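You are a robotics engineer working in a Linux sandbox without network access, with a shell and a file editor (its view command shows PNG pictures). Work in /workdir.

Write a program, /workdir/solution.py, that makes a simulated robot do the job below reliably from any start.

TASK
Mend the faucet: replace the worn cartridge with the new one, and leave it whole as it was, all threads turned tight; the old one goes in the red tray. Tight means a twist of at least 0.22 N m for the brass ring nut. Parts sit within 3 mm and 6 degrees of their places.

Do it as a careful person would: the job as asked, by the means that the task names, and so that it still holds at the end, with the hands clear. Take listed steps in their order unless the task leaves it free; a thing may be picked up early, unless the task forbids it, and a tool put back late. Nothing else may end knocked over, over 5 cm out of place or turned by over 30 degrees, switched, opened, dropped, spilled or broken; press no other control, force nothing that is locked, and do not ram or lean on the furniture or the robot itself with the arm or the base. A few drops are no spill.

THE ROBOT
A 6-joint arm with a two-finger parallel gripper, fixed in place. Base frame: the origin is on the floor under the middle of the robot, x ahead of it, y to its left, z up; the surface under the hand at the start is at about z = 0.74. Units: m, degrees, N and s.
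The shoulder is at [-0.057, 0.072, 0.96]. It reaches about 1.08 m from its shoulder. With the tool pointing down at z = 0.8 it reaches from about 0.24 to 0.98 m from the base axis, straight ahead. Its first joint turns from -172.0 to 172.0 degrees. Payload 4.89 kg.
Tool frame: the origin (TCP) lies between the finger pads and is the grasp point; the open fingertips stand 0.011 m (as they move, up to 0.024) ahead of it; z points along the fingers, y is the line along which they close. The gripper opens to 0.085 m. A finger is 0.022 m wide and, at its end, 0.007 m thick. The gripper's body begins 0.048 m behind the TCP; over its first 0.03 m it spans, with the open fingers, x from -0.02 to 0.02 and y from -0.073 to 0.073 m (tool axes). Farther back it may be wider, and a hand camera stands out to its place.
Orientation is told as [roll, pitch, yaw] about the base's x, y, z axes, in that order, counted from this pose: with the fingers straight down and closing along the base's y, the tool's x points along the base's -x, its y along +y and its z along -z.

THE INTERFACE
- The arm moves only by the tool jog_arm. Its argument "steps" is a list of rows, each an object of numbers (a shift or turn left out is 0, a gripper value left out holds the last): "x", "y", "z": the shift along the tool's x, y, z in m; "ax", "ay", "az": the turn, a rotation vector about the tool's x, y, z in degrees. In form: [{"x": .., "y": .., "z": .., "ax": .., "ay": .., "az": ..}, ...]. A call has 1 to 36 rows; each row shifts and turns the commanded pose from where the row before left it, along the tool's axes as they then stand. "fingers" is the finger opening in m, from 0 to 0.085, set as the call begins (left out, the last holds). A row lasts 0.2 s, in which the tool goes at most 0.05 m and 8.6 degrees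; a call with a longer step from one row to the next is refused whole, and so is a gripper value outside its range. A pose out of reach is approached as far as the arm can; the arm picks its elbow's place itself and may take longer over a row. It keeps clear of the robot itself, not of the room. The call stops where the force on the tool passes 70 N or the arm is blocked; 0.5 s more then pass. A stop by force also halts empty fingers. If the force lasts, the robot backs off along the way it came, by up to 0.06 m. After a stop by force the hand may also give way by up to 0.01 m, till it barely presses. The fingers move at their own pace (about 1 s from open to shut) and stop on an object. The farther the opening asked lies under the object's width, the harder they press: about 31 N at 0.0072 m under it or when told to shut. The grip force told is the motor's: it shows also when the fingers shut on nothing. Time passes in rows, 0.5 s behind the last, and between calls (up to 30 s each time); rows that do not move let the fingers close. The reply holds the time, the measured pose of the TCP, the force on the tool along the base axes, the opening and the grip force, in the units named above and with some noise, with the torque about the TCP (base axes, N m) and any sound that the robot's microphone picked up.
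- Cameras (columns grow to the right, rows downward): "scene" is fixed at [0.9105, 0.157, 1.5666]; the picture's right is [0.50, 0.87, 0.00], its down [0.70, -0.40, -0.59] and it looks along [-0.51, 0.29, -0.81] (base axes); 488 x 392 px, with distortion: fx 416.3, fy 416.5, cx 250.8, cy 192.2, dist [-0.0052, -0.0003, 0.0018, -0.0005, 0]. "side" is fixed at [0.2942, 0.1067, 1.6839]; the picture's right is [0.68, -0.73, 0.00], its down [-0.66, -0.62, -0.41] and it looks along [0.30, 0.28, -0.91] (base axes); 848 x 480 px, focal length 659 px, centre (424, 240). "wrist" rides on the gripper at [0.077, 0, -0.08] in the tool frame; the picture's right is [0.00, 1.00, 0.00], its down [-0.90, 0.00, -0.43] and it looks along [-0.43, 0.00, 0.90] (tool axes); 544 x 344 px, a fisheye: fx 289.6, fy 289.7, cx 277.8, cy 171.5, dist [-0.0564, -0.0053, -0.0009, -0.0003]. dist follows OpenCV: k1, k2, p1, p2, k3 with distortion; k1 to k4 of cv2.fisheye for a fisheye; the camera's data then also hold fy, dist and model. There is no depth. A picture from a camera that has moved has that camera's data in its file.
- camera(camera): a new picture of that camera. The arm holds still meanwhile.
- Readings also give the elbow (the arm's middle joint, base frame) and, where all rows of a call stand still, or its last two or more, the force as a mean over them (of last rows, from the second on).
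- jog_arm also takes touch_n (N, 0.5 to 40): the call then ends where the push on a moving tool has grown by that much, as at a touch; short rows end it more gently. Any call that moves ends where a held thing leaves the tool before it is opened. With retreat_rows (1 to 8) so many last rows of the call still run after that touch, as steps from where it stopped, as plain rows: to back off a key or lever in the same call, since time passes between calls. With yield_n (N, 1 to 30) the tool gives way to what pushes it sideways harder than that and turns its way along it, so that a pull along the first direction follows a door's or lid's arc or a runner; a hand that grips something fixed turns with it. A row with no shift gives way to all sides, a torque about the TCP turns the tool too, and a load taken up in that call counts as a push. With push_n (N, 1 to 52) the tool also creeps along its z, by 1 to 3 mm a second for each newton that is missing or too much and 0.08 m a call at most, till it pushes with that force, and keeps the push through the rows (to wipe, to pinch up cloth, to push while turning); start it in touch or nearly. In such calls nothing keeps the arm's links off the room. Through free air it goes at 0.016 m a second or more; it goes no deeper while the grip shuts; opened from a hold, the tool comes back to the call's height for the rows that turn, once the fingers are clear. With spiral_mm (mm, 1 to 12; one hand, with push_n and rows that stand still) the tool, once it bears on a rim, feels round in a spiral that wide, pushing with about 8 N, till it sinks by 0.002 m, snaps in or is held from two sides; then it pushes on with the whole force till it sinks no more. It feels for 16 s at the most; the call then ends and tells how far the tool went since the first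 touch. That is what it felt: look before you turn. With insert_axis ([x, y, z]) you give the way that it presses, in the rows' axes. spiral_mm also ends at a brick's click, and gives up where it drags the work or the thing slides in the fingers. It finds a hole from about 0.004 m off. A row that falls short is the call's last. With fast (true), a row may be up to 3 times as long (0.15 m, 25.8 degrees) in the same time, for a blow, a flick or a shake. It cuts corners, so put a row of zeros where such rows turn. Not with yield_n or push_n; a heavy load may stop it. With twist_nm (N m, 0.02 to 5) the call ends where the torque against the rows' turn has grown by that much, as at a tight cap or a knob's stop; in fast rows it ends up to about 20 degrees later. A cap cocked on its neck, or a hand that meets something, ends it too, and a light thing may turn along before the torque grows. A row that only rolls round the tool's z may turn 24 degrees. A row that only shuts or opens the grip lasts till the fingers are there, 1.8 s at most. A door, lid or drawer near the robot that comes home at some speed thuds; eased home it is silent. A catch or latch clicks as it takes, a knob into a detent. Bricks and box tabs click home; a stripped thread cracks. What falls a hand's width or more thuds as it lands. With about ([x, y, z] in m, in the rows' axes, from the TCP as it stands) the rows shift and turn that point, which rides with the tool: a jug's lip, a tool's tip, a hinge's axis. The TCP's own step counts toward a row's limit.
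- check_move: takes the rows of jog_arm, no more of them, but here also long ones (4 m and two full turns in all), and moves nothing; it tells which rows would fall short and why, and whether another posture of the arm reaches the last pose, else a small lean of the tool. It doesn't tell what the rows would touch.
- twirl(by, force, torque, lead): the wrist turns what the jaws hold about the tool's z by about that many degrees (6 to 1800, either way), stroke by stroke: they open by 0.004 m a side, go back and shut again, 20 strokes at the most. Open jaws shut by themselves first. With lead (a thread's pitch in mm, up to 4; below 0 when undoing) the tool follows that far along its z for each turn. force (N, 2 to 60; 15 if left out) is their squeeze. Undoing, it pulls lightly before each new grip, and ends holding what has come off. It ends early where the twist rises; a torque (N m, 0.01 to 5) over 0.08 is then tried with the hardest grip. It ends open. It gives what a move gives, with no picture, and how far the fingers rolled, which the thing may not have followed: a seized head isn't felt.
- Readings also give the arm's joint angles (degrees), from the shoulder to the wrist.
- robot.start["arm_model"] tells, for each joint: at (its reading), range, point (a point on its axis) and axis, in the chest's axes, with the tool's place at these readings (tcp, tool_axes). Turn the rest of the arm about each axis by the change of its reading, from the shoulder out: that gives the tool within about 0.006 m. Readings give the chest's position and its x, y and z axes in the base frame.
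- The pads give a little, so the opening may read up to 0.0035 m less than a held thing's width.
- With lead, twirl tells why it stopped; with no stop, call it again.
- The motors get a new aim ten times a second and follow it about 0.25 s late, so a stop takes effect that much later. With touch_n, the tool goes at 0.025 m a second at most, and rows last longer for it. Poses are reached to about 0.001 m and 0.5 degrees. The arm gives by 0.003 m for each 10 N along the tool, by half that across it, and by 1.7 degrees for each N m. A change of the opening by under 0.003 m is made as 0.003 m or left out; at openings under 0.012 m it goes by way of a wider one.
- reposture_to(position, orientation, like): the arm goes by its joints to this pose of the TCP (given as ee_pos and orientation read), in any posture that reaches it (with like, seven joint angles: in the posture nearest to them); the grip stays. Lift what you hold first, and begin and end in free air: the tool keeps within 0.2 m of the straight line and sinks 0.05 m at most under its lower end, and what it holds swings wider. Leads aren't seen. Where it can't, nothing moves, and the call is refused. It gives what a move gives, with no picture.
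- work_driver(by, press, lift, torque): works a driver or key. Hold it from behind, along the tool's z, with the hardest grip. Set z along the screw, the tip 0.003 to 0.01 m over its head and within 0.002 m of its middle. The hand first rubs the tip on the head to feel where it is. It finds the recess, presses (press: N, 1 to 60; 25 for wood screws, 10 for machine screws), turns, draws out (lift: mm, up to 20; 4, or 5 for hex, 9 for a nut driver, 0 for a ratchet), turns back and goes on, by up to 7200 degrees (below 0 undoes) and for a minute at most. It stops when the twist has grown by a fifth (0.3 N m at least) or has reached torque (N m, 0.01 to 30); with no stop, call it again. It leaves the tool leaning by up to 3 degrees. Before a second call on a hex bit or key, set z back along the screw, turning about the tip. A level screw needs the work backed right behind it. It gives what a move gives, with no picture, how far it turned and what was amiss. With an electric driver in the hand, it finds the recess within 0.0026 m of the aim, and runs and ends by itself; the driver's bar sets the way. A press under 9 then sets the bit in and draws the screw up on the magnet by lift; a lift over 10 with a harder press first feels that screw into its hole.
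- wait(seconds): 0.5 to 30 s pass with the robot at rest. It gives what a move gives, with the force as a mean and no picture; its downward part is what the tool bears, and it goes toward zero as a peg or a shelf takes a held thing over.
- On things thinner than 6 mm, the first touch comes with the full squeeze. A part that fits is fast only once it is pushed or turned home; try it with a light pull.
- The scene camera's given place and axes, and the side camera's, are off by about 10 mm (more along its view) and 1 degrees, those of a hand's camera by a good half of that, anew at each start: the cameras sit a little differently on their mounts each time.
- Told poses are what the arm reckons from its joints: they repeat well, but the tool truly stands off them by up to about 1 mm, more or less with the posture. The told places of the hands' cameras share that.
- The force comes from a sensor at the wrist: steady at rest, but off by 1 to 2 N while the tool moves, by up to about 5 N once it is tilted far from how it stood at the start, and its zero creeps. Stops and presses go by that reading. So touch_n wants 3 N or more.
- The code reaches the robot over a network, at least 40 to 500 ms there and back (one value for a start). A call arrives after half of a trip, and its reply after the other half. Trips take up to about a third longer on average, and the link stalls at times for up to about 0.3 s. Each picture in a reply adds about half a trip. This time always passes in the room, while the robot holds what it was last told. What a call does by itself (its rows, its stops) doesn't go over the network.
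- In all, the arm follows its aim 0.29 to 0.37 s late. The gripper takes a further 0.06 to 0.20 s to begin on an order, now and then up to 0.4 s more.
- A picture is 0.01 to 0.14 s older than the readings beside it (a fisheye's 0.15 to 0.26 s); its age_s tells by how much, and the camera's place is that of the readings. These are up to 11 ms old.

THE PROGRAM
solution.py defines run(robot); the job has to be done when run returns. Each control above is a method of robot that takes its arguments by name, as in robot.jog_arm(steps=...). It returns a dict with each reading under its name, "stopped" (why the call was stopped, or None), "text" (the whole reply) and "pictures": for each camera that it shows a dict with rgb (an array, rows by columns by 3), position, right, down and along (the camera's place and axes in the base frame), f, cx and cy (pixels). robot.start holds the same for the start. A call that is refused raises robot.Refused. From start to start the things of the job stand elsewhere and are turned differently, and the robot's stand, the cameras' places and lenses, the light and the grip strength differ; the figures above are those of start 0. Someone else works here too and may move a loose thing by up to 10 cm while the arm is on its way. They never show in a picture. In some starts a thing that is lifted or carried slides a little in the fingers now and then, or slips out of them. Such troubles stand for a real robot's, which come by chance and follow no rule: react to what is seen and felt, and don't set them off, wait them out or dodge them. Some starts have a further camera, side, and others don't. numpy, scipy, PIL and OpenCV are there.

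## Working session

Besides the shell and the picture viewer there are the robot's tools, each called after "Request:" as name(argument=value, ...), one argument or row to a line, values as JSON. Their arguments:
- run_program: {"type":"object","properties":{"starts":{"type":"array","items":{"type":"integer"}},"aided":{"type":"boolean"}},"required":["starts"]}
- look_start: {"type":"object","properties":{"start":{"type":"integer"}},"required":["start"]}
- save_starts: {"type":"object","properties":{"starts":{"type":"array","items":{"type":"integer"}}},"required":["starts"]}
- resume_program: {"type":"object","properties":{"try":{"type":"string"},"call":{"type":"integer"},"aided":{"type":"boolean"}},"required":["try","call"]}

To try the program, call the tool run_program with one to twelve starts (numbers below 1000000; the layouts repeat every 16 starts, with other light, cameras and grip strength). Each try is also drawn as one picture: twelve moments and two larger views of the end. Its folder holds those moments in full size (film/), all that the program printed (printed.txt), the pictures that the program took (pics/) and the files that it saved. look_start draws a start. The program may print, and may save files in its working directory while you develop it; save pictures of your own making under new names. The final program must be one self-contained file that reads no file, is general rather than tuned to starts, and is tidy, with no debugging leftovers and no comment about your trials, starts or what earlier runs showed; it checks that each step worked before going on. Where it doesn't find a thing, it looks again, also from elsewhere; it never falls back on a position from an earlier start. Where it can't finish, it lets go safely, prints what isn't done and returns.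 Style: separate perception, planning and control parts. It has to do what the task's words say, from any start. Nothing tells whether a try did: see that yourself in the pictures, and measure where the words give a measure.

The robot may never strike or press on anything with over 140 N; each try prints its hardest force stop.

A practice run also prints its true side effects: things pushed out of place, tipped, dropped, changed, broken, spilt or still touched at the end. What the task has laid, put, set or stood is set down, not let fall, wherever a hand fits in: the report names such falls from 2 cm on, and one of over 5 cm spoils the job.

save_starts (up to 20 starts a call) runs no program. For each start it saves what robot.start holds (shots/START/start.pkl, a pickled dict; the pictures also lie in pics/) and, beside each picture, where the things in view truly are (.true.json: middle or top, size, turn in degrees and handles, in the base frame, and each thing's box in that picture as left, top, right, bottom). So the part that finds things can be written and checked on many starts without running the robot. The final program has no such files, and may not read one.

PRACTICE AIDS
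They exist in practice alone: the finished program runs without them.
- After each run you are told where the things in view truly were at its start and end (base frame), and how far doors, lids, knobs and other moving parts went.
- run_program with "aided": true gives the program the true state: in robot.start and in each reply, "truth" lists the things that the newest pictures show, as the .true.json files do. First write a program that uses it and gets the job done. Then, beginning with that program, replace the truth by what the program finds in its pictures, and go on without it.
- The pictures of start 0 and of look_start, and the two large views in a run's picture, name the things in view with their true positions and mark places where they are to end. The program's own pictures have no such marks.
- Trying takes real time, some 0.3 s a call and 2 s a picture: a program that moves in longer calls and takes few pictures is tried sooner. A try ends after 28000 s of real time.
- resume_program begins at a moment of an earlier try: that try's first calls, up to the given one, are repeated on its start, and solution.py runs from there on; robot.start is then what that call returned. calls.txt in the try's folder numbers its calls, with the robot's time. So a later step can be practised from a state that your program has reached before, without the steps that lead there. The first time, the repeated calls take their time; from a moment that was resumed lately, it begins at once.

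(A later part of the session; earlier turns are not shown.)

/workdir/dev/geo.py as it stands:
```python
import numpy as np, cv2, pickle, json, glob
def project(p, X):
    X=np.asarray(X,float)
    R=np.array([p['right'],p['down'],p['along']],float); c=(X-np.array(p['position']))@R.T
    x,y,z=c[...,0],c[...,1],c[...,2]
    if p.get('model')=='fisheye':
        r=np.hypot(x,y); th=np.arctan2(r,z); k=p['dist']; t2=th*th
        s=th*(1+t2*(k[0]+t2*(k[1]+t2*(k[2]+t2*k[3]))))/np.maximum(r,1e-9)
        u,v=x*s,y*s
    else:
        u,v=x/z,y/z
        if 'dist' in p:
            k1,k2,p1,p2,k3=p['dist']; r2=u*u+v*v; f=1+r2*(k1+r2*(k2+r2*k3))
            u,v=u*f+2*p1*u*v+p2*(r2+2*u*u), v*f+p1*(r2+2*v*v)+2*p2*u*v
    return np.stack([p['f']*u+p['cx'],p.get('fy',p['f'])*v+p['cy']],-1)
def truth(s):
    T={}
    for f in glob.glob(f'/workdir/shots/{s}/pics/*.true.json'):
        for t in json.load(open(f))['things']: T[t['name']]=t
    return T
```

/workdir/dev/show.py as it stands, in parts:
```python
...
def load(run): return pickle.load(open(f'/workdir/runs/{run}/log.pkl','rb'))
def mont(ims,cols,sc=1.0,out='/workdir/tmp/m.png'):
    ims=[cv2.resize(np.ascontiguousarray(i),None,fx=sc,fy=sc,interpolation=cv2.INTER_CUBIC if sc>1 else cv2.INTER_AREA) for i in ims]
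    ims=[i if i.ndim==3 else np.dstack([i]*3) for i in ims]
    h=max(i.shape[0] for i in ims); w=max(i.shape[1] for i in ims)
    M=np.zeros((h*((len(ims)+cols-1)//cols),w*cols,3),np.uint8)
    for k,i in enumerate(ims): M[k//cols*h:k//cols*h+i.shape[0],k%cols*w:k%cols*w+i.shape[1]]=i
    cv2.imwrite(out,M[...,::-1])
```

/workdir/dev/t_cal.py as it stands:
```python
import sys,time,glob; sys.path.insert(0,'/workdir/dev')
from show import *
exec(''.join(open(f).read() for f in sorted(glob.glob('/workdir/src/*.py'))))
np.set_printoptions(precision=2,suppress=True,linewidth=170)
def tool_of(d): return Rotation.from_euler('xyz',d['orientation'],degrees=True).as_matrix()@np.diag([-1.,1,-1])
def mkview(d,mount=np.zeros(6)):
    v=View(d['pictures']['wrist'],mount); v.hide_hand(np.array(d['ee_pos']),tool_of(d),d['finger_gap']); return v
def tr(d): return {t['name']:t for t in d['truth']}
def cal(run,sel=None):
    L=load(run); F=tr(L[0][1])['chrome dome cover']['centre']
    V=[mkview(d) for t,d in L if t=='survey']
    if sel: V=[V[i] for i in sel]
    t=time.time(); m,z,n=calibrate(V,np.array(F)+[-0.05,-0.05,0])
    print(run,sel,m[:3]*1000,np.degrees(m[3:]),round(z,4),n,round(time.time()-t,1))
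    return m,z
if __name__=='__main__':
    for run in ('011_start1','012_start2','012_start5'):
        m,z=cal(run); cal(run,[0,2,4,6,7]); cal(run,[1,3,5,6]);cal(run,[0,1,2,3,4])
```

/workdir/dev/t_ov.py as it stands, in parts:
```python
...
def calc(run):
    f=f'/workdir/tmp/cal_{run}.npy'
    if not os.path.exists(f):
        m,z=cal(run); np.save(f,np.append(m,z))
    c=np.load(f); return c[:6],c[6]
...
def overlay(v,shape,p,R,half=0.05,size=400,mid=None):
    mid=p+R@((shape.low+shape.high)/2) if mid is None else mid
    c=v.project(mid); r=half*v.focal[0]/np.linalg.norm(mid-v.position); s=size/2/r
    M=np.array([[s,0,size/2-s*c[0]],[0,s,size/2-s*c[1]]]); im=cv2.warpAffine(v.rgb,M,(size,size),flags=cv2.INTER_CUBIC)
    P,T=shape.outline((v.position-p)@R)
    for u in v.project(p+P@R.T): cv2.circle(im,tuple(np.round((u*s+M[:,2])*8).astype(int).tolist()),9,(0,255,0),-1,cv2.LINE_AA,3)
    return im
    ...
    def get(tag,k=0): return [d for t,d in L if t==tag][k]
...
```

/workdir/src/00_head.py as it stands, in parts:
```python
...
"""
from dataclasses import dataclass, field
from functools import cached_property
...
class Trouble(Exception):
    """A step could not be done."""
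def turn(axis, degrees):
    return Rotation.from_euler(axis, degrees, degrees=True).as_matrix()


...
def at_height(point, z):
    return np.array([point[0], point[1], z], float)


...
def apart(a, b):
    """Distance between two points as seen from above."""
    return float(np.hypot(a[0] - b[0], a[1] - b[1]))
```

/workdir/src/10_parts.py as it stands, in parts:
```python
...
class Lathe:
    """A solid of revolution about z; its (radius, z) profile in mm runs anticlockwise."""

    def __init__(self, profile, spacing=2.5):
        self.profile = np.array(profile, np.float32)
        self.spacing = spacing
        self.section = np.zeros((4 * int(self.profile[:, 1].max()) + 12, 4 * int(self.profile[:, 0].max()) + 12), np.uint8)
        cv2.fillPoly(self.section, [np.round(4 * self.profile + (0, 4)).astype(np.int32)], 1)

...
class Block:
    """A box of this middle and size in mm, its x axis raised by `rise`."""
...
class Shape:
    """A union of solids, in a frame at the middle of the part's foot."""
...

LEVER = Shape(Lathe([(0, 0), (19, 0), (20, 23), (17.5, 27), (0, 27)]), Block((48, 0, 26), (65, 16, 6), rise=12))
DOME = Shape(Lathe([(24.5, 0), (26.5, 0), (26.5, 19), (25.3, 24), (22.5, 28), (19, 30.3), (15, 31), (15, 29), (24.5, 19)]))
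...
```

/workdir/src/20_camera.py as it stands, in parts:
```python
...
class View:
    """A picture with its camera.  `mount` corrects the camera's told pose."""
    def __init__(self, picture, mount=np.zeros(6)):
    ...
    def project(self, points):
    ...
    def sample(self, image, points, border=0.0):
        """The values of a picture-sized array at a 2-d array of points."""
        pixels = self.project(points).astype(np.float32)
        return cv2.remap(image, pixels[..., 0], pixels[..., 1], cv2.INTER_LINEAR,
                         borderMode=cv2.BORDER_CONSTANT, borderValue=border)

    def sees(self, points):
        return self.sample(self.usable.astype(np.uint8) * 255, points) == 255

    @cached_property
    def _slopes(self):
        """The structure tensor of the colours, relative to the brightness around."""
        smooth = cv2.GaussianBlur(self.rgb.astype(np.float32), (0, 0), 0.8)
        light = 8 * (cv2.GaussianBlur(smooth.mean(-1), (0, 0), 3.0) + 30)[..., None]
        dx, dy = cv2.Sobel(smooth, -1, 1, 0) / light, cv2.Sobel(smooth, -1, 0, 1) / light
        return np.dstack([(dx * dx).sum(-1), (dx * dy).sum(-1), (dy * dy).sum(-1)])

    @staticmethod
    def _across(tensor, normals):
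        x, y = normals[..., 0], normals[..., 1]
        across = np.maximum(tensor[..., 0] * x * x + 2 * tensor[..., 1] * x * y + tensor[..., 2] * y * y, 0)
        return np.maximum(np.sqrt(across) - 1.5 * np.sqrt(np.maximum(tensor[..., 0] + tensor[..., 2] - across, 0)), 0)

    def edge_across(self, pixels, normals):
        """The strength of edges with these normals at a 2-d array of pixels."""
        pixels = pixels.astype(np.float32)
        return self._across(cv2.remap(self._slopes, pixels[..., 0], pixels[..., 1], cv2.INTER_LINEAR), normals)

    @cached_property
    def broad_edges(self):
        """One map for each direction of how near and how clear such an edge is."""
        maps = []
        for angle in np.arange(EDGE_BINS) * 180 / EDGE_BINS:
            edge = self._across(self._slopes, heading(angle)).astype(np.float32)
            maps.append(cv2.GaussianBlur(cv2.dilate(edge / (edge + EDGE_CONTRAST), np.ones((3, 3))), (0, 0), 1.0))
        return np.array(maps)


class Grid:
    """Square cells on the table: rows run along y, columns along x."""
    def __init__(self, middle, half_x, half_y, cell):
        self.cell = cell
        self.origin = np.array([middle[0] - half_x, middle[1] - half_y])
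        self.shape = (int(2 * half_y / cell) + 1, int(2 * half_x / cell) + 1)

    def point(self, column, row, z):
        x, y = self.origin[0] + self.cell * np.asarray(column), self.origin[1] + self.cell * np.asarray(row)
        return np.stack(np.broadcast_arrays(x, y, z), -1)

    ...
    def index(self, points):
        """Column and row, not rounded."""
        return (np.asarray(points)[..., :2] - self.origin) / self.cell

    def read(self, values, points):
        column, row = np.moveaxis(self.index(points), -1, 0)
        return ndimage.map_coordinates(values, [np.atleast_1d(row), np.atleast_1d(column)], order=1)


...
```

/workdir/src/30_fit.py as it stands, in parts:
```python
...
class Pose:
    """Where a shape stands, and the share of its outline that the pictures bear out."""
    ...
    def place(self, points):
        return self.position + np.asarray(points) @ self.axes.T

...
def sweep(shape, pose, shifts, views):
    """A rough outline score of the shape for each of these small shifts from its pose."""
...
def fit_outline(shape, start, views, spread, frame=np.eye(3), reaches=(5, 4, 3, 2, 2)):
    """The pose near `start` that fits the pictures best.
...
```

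```bash
cd /workdir; python3 - <<'EOF'
s=open('src/10_parts.py').read()
s=s[:s.index('LEVER = Shape')]
s=s.replace('''    def __init__(self, profile, spacing=2.5):
        self.profile = np.array(profile, np.float32)
''','''    def __init__(self, profile, spacing=2.5):
        self.profile = np.array(profile, float)
''')
s+='''LEVER = Shape(Lathe([(0, 0), (19.5, 0), (20, 21), (17, 26.3), (0, 26.3)]), Block((48, 0, 26), (63, 16, 4), rise=11))
DOME = Shape(Lathe([(24.5, 0), (26.7, 0), (26.7, 17), (25, 24), (22, 28), (16, 31), (13, 31), (13, 29), (24.5, 19)]))
NUT = Shape(Lathe([(20.5, 0), (23.1, 0), (23.1, 16), (12.7, 16), (12.7, 13.7), (20.5, 13.7)]))
CARTRIDGE = Shape(Lathe([(0, 0), (17.2, 0), (17.2, 41.5), (12, 41.5), (12, 53), (0, 53)]),
                  Block((0, 0, 65.2), (9, 9, 24.4)), Block((0, -18.5, 34), (6, 3, 10)))
TRAY = Shape(*[Block((x, 0, 14), (3, 84, 28), spacing=4) for x in (-53.5, 53.5)],
             *[Block((0, y, 14), (94, 3, 28), spacing=4) for y in (-48.5, 48.5)])
BOARD = (Block((28.5, 0, 8.2), (165, 99, 16.4), spacing=5), *[Block((26, y, 1), (24, 22, 2), spacing=4) for y in (-61, 61)])
BODY = Shape(*BOARD, Lathe([(0, 16), (30, 16), (30, 20), (26, 20), (26, 86), (20, 86), (20, 97), (0, 97)], spacing=4),
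             Block((80, 0, 66), (120, 20, 20), rise=15, spacing=5))
WHOLE = Shape(*BOARD, Lathe([(0, 16), (30, 16), (30, 20), (26, 20), (26.5, 103), (25, 110), (19.5, 116), (20, 142),
                             (17, 147.3), (0, 147.3)], spacing=4), Block((48, 0, 147), (63, 16, 4), rise=11))

'''
open('src/10_parts.py','w').write(s)
s=open('src/20_camera.py').read()
s=s.replace('''    @cached_property
    def _slopes(self):''','''    @cached_property
    def halved(self):
        """The same view with half as many rows and columns."""
        small = copy.copy(self)
        for cached in ("_slopes", "broad_edges", "colours"):
            small.__dict__.pop(cached, None)
        size = (self.rgb.shape[1] // 2, self.rgb.shape[0] // 2)
        small.rgb = cv2.resize(self.rgb, size, interpolation=cv2.INTER_AREA)
        small.usable = cv2.resize(self.usable.astype(np.float32), size, interpolation=cv2.INTER_AREA) > 0.9
        small.focal, small.centre = self.focal / 2, self.centre / 2 - 0.25
        return small

    @cached_property
    def colours(self):
        """Masks of the colours that matter, judged against the table's wood in the same picture."""
        logs = np.log(cv2.GaussianBlur(self.rgb.astype(np.float32), (0, 0), 0.8) + 6)
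        redness, yellowness, light = logs[..., 0] - logs[..., 1], logs[..., 1] - logs[..., 2], logs[..., 1]
        woody = self.usable & (np.abs(redness - 0.25) < 0.22) & (np.abs(yellowness - 0.45) < 0.25) & (light > np.median(light))
        wood = [np.median(channel[woody]) if woody.any() else usual
                for channel, usual in ((redness, 0.22), (yellowness, 0.42), (light, 5.0))]
        redness, yellowness, light = redness - wood[0], yellowness - wood[1], light - wood[2]
        return {"red": (redness > 0.4) & (yellowness < 0.1),
                "blue": (redness < -0.4) & (yellowness < -0.7),
                "brass": (yellowness > 0.2) & (redness < 0.4),
                "wood": (np.abs(redness) < 0.11) & (np.abs(yellowness) < 0.2) & (light > -1.1)}

    @cached_property
    def _slopes(self):''')
open('src/20_camera.py','w').write(s)
s=open('src/00_head.py').read().replace('from dataclasses','import copy\nfrom dataclasses'); open('src/00_head.py','w').write(s)
EOF
cat > src/40_find.py <<'EOF'

# ---------------------------------------------------------------- perception: finding things

def colour_share(shape, pose, views, colour):
    """How much of the shape's silhouette has this colour."""
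    coloured = seen = 0
    for view in views:
        mask = np.zeros(view.usable.shape, np.uint8)
        cv2.fillConvexPoly(mask, cv2.convexHull(view.project(pose.place(shape.points[::5])).astype(np.int32)), 1)
        mask = (mask > 0) & view.usable
        coloured, seen = coloured + view.colours[colour][mask].sum(), seen + mask.sum()
    return coloured / max(seen, 50)


def colour_blobs(view, colour, least_area, grid, z):
    """The middles of the patches of a colour that are no mere lines, largest first."""
    mask = view.sample(view.colours[colour].astype(np.uint8), grid.points(z)) > 0
    labels, count = ndimage.label(ndimage.binary_opening(mask, iterations=max(1, round(0.008 / grid.cell))))
    areas = ndimage.sum(mask, labels, np.arange(1, count + 1)) * grid.cell ** 2
    return [grid.point(*ndimage.center_of_mass(labels == k + 1)[::-1], z) for k in np.argsort(-areas) if areas[k] > least_area]


def bare_table(views, grid, z, near):
    """The cells that show bare wood, as far as they join up with the table around `near`."""
    points = grid.points(z)
    seen = np.array([view.sees(points) for view in views])
    wood = np.array([view.sample(view.colours["wood"].astype(np.uint8), points) > 0 for view in views]) & seen
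    bare = (wood.sum(0) >= 2) & (wood.sum(0) > 0.45 * seen.sum(0))
    labels, _ = ndimage.label(ndimage.binary_opening(bare, iterations=3))
    around = labels[(np.linalg.norm(points - near, axis=-1) < 0.15) & (labels > 0)]
    if not len(around):
        raise Trouble("no bare table is to be seen")
    return ndimage.binary_closing(np.pad(labels == np.bincount(around).argmax(), 2), iterations=1)[2:-2, 2:-2]


def rough_poses(shape, guesses, views, half, step, keep):
    """The best few poses within `half` along x and y of any of the guesses."""
    line = np.arange(-half, half + step / 2, step)
    shifts = np.array([(x, y, 0.0) for x in line for y in line])
    hits = []
    for guess in guesses:
        scores = sweep(shape, guess, shifts, views)
        hits.append(Pose(guess.position + shifts[scores.argmax()], guess.axes, scores.max()))
    kept = []
    for hit in sorted(hits, key=lambda pose: -pose.score):
        if len(kept) < keep and all(np.abs(hit.place(shape.points[::50]) - other.place(shape.points[::50])).max() > 0.012
                                    for other in kept):
            kept.append(hit)
    return kept


def settle(shape, rough, views, spread):
    """Fits a rough pose, first to the halved pictures and then to the whole ones."""
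    pose = fit_outline(shape, rough, [view.halved for view in views], spread, reaches=(4, 3, 2))
    return fit_outline(shape, pose, views, spread, reaches=(3, 2, 2))


def tiles(middle, radius, pitch):
    """Points `pitch` apart that cover a disc."""
    line = pitch * np.arange(-np.ceil(radius / pitch - 0.5), np.ceil(radius / pitch - 0.5) + 1)
    return [middle + (x, y, 0.0) for x in line for y in line if np.hypot(x, y) <= radius + pitch / 2]


def find_faucet(views, middle, radius):
    """The whole faucet on its board, somewhere around `middle` on the table."""
    small = [view.halved.halved for view in views]
    guesses = [Pose(spot, turn("z", yaw)) for spot in tiles(middle, radius, 0.12) for yaw in range(0, 360, 8)]
    fits = []
    for rough in rough_poses(WHOLE, guesses, small, 0.06, 0.006, 10):
        rough = fit_outline(WHOLE, rough, small, (8, 8, 3, 0.3, 0.3, 5), reaches=(3, 2))
        fits.append(settle(WHOLE, rough, views, (5, 5, 3, 0.3, 0.3, 3)))
    return max(fits, key=lambda pose: pose.score)


def find_tray(views, grid, z):
    """The red tray, or None."""
    fits = []
    for view in views:
        for spot in colour_blobs(view, "red", 0.003, grid, z + 0.014)[:1]:
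            guesses = [Pose(at_height(spot, z), turn("z", yaw)) for yaw in range(0, 180, 6)]
            fits += [settle(TRAY, rough, views, (6, 6, 0.5, 0.3, 0.3, 5))
                     for rough in rough_poses(TRAY, guesses, [v.halved for v in views], 0.036, 0.004, 3)]
    for pose in fits:
        pose.score *= colour_share(TRAY, pose, views, "red")
    return max((pose for pose in fits if pose.score > 0.15), key=lambda pose: pose.score, default=None)

EOF
cat > dev/t_find.py <<'EOF'
from t_ov import *
import geo
if 'scene' in sys.argv:
  for s in sorted(map(int,os.listdir('/workdir/shots'))):
    d=pickle.load(open(f'/workdir/shots/{s}/start.pkl','rb')); T=geo.truth(s); out=''
    for c in ('scene','side'):
        if c not in d['pictures']: continue
        v=View(d['pictures'][c]); g=Grid((0.5,0),0.6,1.0,0.004)
        r=colour_blobs(v,'red',0.005,g,0.755); b=colour_blobs(v,'blue',0.0005,g,0.77)
        out+=f" {c} red {[round(apart(x,T['red tray'].get('top') or T['red tray']['centre'])*1000) for x in r]} blue {[round(apart(x,T['new cartridge']['centre'])*1000) for x in b]}"
    print(s,out)
else:
  ims=[]
  for run in ('011_start1','012_start2','012_start5'):
    m,z=calc(run); L=load(run); F=at_height(tr(L[0][1])['chrome dome cover']['centre'],z)
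    S=[d for t,d in L if t=='survey']
    for sel in ([0,1],[0,2],[7,6]):
        V=[mkview(S[i]) for i in sel]; t=time.time()
        p=find_faucet(V,at_height(F+[0.05,-0.07,0],0.74),0.17); print(run,sel,(p.position-F)*1000,round(p.yaw,1),round(p.score,2),round(time.time()-t,1))
    V=[mkview(d,m) for d in S]; p=fit_outline(WHOLE,p,V,(5,5,3,.3,.3,3)); print('  all',(p.position-F)*1000,round(p.yaw,1),round(p.score,2))
    g=Grid(F+[-0.03,-0.03,0],0.4,0.3,0.0025)
    for i in (0,2,6):
        t=time.time();q=find_tray(V[i:i+1],g,z); print('  tray',q and ((q.position-tr(L[0][1])['red tray']['centre'])*1000,round(q.yaw),round(q.score,2)),round(time.time()-t,1))
    b=bare_table(V,g,z,F); im=V[6].sample(V[6].rgb,g.points(z)); im[b&~ndimage.binary_erosion(b)]=(0,255,0)
    ims+=[cv2.resize(im[::-1],(533,400))]
  ims+=[overlay(V[2],BODY,F,np.eye(3),0.13,mid=F+[0.04,0,0.05]),overlay(V[6],BODY,F,np.eye(3),0.13,mid=F+[0.04,0,0.05]),overlay(V[2],TRAY,q.position,q.axes,0.08)]
  mont(ims,3)
EOF
cd dev; python3 t_find.py scene; python3 t_find.py
```

```text
0  scene red [3] blue [11] side red [3] blue []
1  scene red [14] blue [16] side red [8] blue []
2  scene red [27] blue [30] side red [9] blue [10]
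3  scene red [8] blue [13] side red [11] blue []
4  scene red [15] blue [17] side red [35] blue []
5  scene red [7] blue [9] side red [9] blue []
6  scene red [16] blue [20] side red [9] blue []
7  scene red [34] blue [35] side red [13] blue []
8  scene red [14] blue [7] side red [14] blue []
9  scene red [9] blue [13] side red [6] blue []
10  scene red [2] blue [13] side red [16] blue []
11  scene red [10] blue [3] side red [5] blue []
12  scene red [13] blue [] side red [16] blue []
13  scene red [14] blue [23] side red [16] blue []
14  scene red [28] blue [46] side red [22] blue []
15  scene red [14] blue [24] side red [6] blue []
011_start1 [0, 1] [-2.02  1.34  9.85] -0.4 0.41 3.7
011_start1 [0, 2] [-10.42  -0.15   0.76] 0.4 0.29 4.3
011_start1 [7, 6] [52.25  2.3   0.92] -179.9 0.41 3.6
  all [52.04 -1.04  0.99] -180.0 0.33Traceback (most recent call last):
  File "/workdir/dev/t_find.py", line 23, in <module>
    t=time.time();q=find_tray(V[i:i+1],g,z); print('  tray',q and ((q.position-tr(L[0][1])['red tray']['centre'])*1000,round(q.yaw),round(q.score,2)),round(time.time()-t,1))
                                                                               ~~~~~~~~~~~~~~~~~~~~~~~^^^^^^^^^^
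KeyError: 'centre'
```

View /workdir/tmp/m.png

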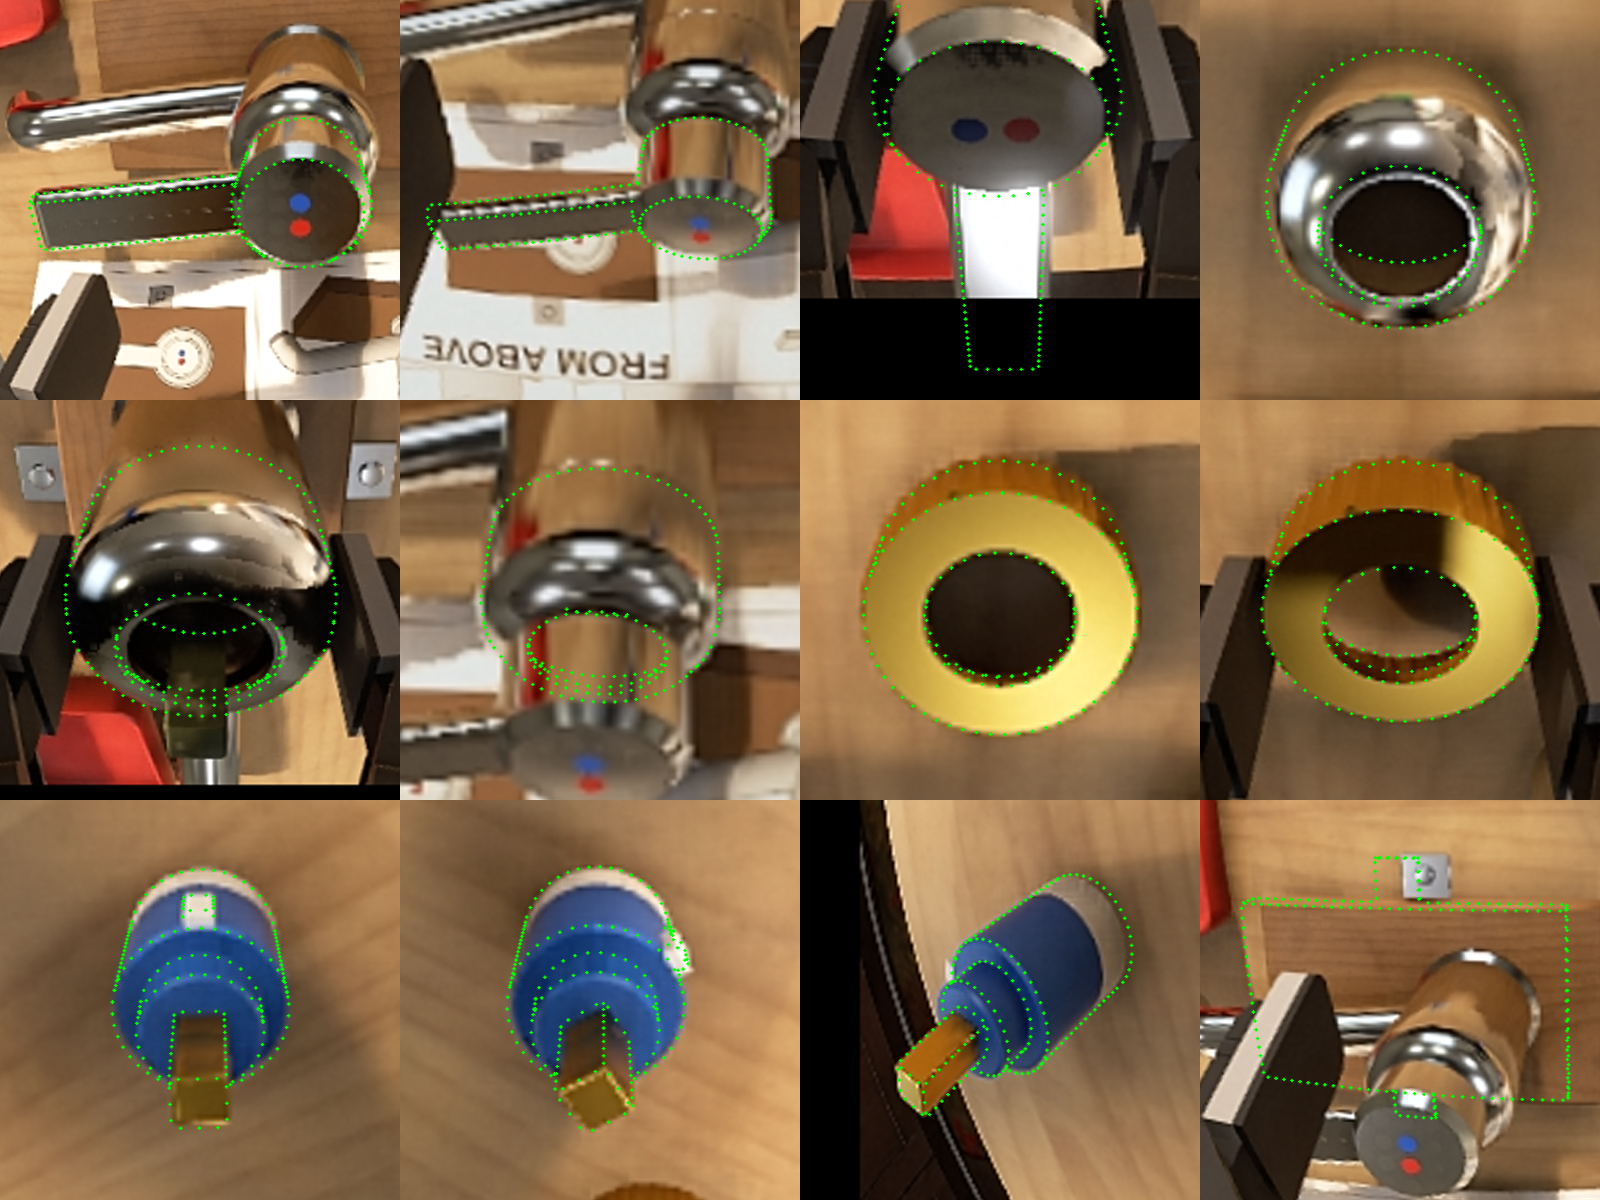

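```bash
cd /workdir; ls -la . src dev runs | head -100; wc -l src/*.py dev/*.py
```

```text
.:
total 48
drwxr-xr-x  9 agent agent 4096 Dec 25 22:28 .
drwxr-xr-x 22 root  root  4096 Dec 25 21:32 ..
drwxr-xr-x  2 agent agent 4096 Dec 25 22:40 dev
drwxr-xr-x  2 agent agent 4096 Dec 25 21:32 pics
drwxr-xr-x 16 agent agent 4096 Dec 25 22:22 runs
drwxr-xr-x 18 agent agent 4096 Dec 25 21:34 shots
-rw-r--r--  1 agent agent 9202 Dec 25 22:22 solution.py
drwxr-xr-x  2 agent agent 4096 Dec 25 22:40 src
drwxr-xr-x  3 agent agent 4096 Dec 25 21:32 start0
drwxr-xr-x  2 agent agent 4096 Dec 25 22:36 tmp

dev:
total 96
drwxr-xr-x 2 agent agent 4096 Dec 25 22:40 .
drwxr-xr-x 9 agent agent 4096 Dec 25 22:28 ..
-rw-r--r-- 1 agent agent 8204 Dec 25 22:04 aided.py
-rw-r--r-- 1 agent agent  760 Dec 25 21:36 e1.py
-rw-r--r-- 1 agent agent  944 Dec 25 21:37 e2.py
-rw-r--r-- 1 agent agent  804 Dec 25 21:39 e3.py
-rw-r--r-- 1 agent agent  320 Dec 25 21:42 e4.py
-rw-r--r-- 1 agent agent 1188 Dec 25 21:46 e5.py
-rw-r--r-- 1 agent agent  459 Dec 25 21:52 e6.py
-rw-r--r-- 1 agent agent 1386 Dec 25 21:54 e7.py
-rw-r--r-- 1 agent agent  909 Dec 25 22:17 e8.py
-rw-r--r-- 1 agent agent 2044 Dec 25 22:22 e9.py
-rw-r--r-- 1 agent agent  847 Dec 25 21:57 geo.py
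-rw-r--r-- 1 agent agent 4019 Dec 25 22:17 jlib.py
-rw-r--r-- 1 agent agent 3139 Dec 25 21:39 lib.py
-rw-r--r-- 1 agent agent  497 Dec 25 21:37 mont.py
-rw-r--r-- 1 agent agent  617 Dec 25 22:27 show.py
-rw-r--r-- 1 agent agent 1021 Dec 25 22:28 t_cal.py
-rw-r--r-- 1 agent agent 2481 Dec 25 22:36 t_dims.py
-rw-r--r-- 1 agent agent 1115 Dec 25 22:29 t_dots.py
-rw-r--r-- 1 agent agent 1777 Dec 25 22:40 t_find.py
-rw-r--r-- 1 agent agent 1831 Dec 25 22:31 t_ov.py

runs:
total 64
drwxr-xr-x 16 agent agent 4096 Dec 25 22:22 .
drwxr-xr-x  9 agent agent 4096 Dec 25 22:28 ..
drwxr-xr-x  4 agent agent 4096 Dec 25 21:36 002_start0
drwxr-xr-x  4 agent agent 4096 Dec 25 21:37 003_start0
drwxr-xr-x  4 agent agent 4096 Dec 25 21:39 004_start0
drwxr-xr-x  4 agent agent 4096 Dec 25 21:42 005_start0
drwxr-xr-x  4 agent agent 4096 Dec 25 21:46 006_start0
drwxr-xr-x  4 agent agent 4096 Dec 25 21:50 007_start0
drwxr-xr-x  4 agent agent 4096 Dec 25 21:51 008_start0
drwxr-xr-x  4 agent agent 4096 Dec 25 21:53 009_start0
drwxr-xr-x  4 agent agent 4096 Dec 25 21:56 010_start0
drwxr-xr-x  4 agent agent 4096 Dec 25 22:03 011_start1
drwxr-xr-x  4 agent agent 4096 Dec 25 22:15 012_start2
drwxr-xr-x  4 agent agent 4096 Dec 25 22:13 012_start5
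drwxr-xr-x  4 agent agent 4096 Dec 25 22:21 013_start5
drwxr-xr-x  4 agent agent 4096 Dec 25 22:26 014_start5

src:
total 48
drwxr-xr-x 2 agent agent  4096 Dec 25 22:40 .
drwxr-xr-x 9 agent agent  4096 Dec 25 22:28 ..
-rw-r--r-- 1 agent agent  1441 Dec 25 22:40 00_head.py
-rw-r--r-- 1 agent agent  5729 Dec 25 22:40 10_parts.py
-rw-r--r-- 1 agent agent 11836 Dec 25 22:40 20_camera.py
-rw-r--r-- 1 agent agent  5102 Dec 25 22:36 30_fit.py
-rw-r--r-- 1 agent agent  4407 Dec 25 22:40 40_find.py
   53 src/00_head.py
  104 src/10_parts.py
  229 src/20_camera.py
  105 src/30_fit.py
   86 src/40_find.py
  145 dev/aided.py
   18 dev/e1.py
   28 dev/e2.py
   22 dev/e3.py
   10 dev/e4.py
   31 dev/e5.py
   13 dev/e6.py
   35 dev/e7.py
   16 dev/e8.py
   38 dev/e9.py
   20 dev/geo.py
   69 dev/jlib.py
   60 dev/lib.py
   11 dev/mont.py
    9 dev/show.py
   18 dev/t_cal.py
   33 dev/t_dims.py
   19 dev/t_dots.py
   27 dev/t_find.py
   31 dev/t_ov.py
 1230 total
```

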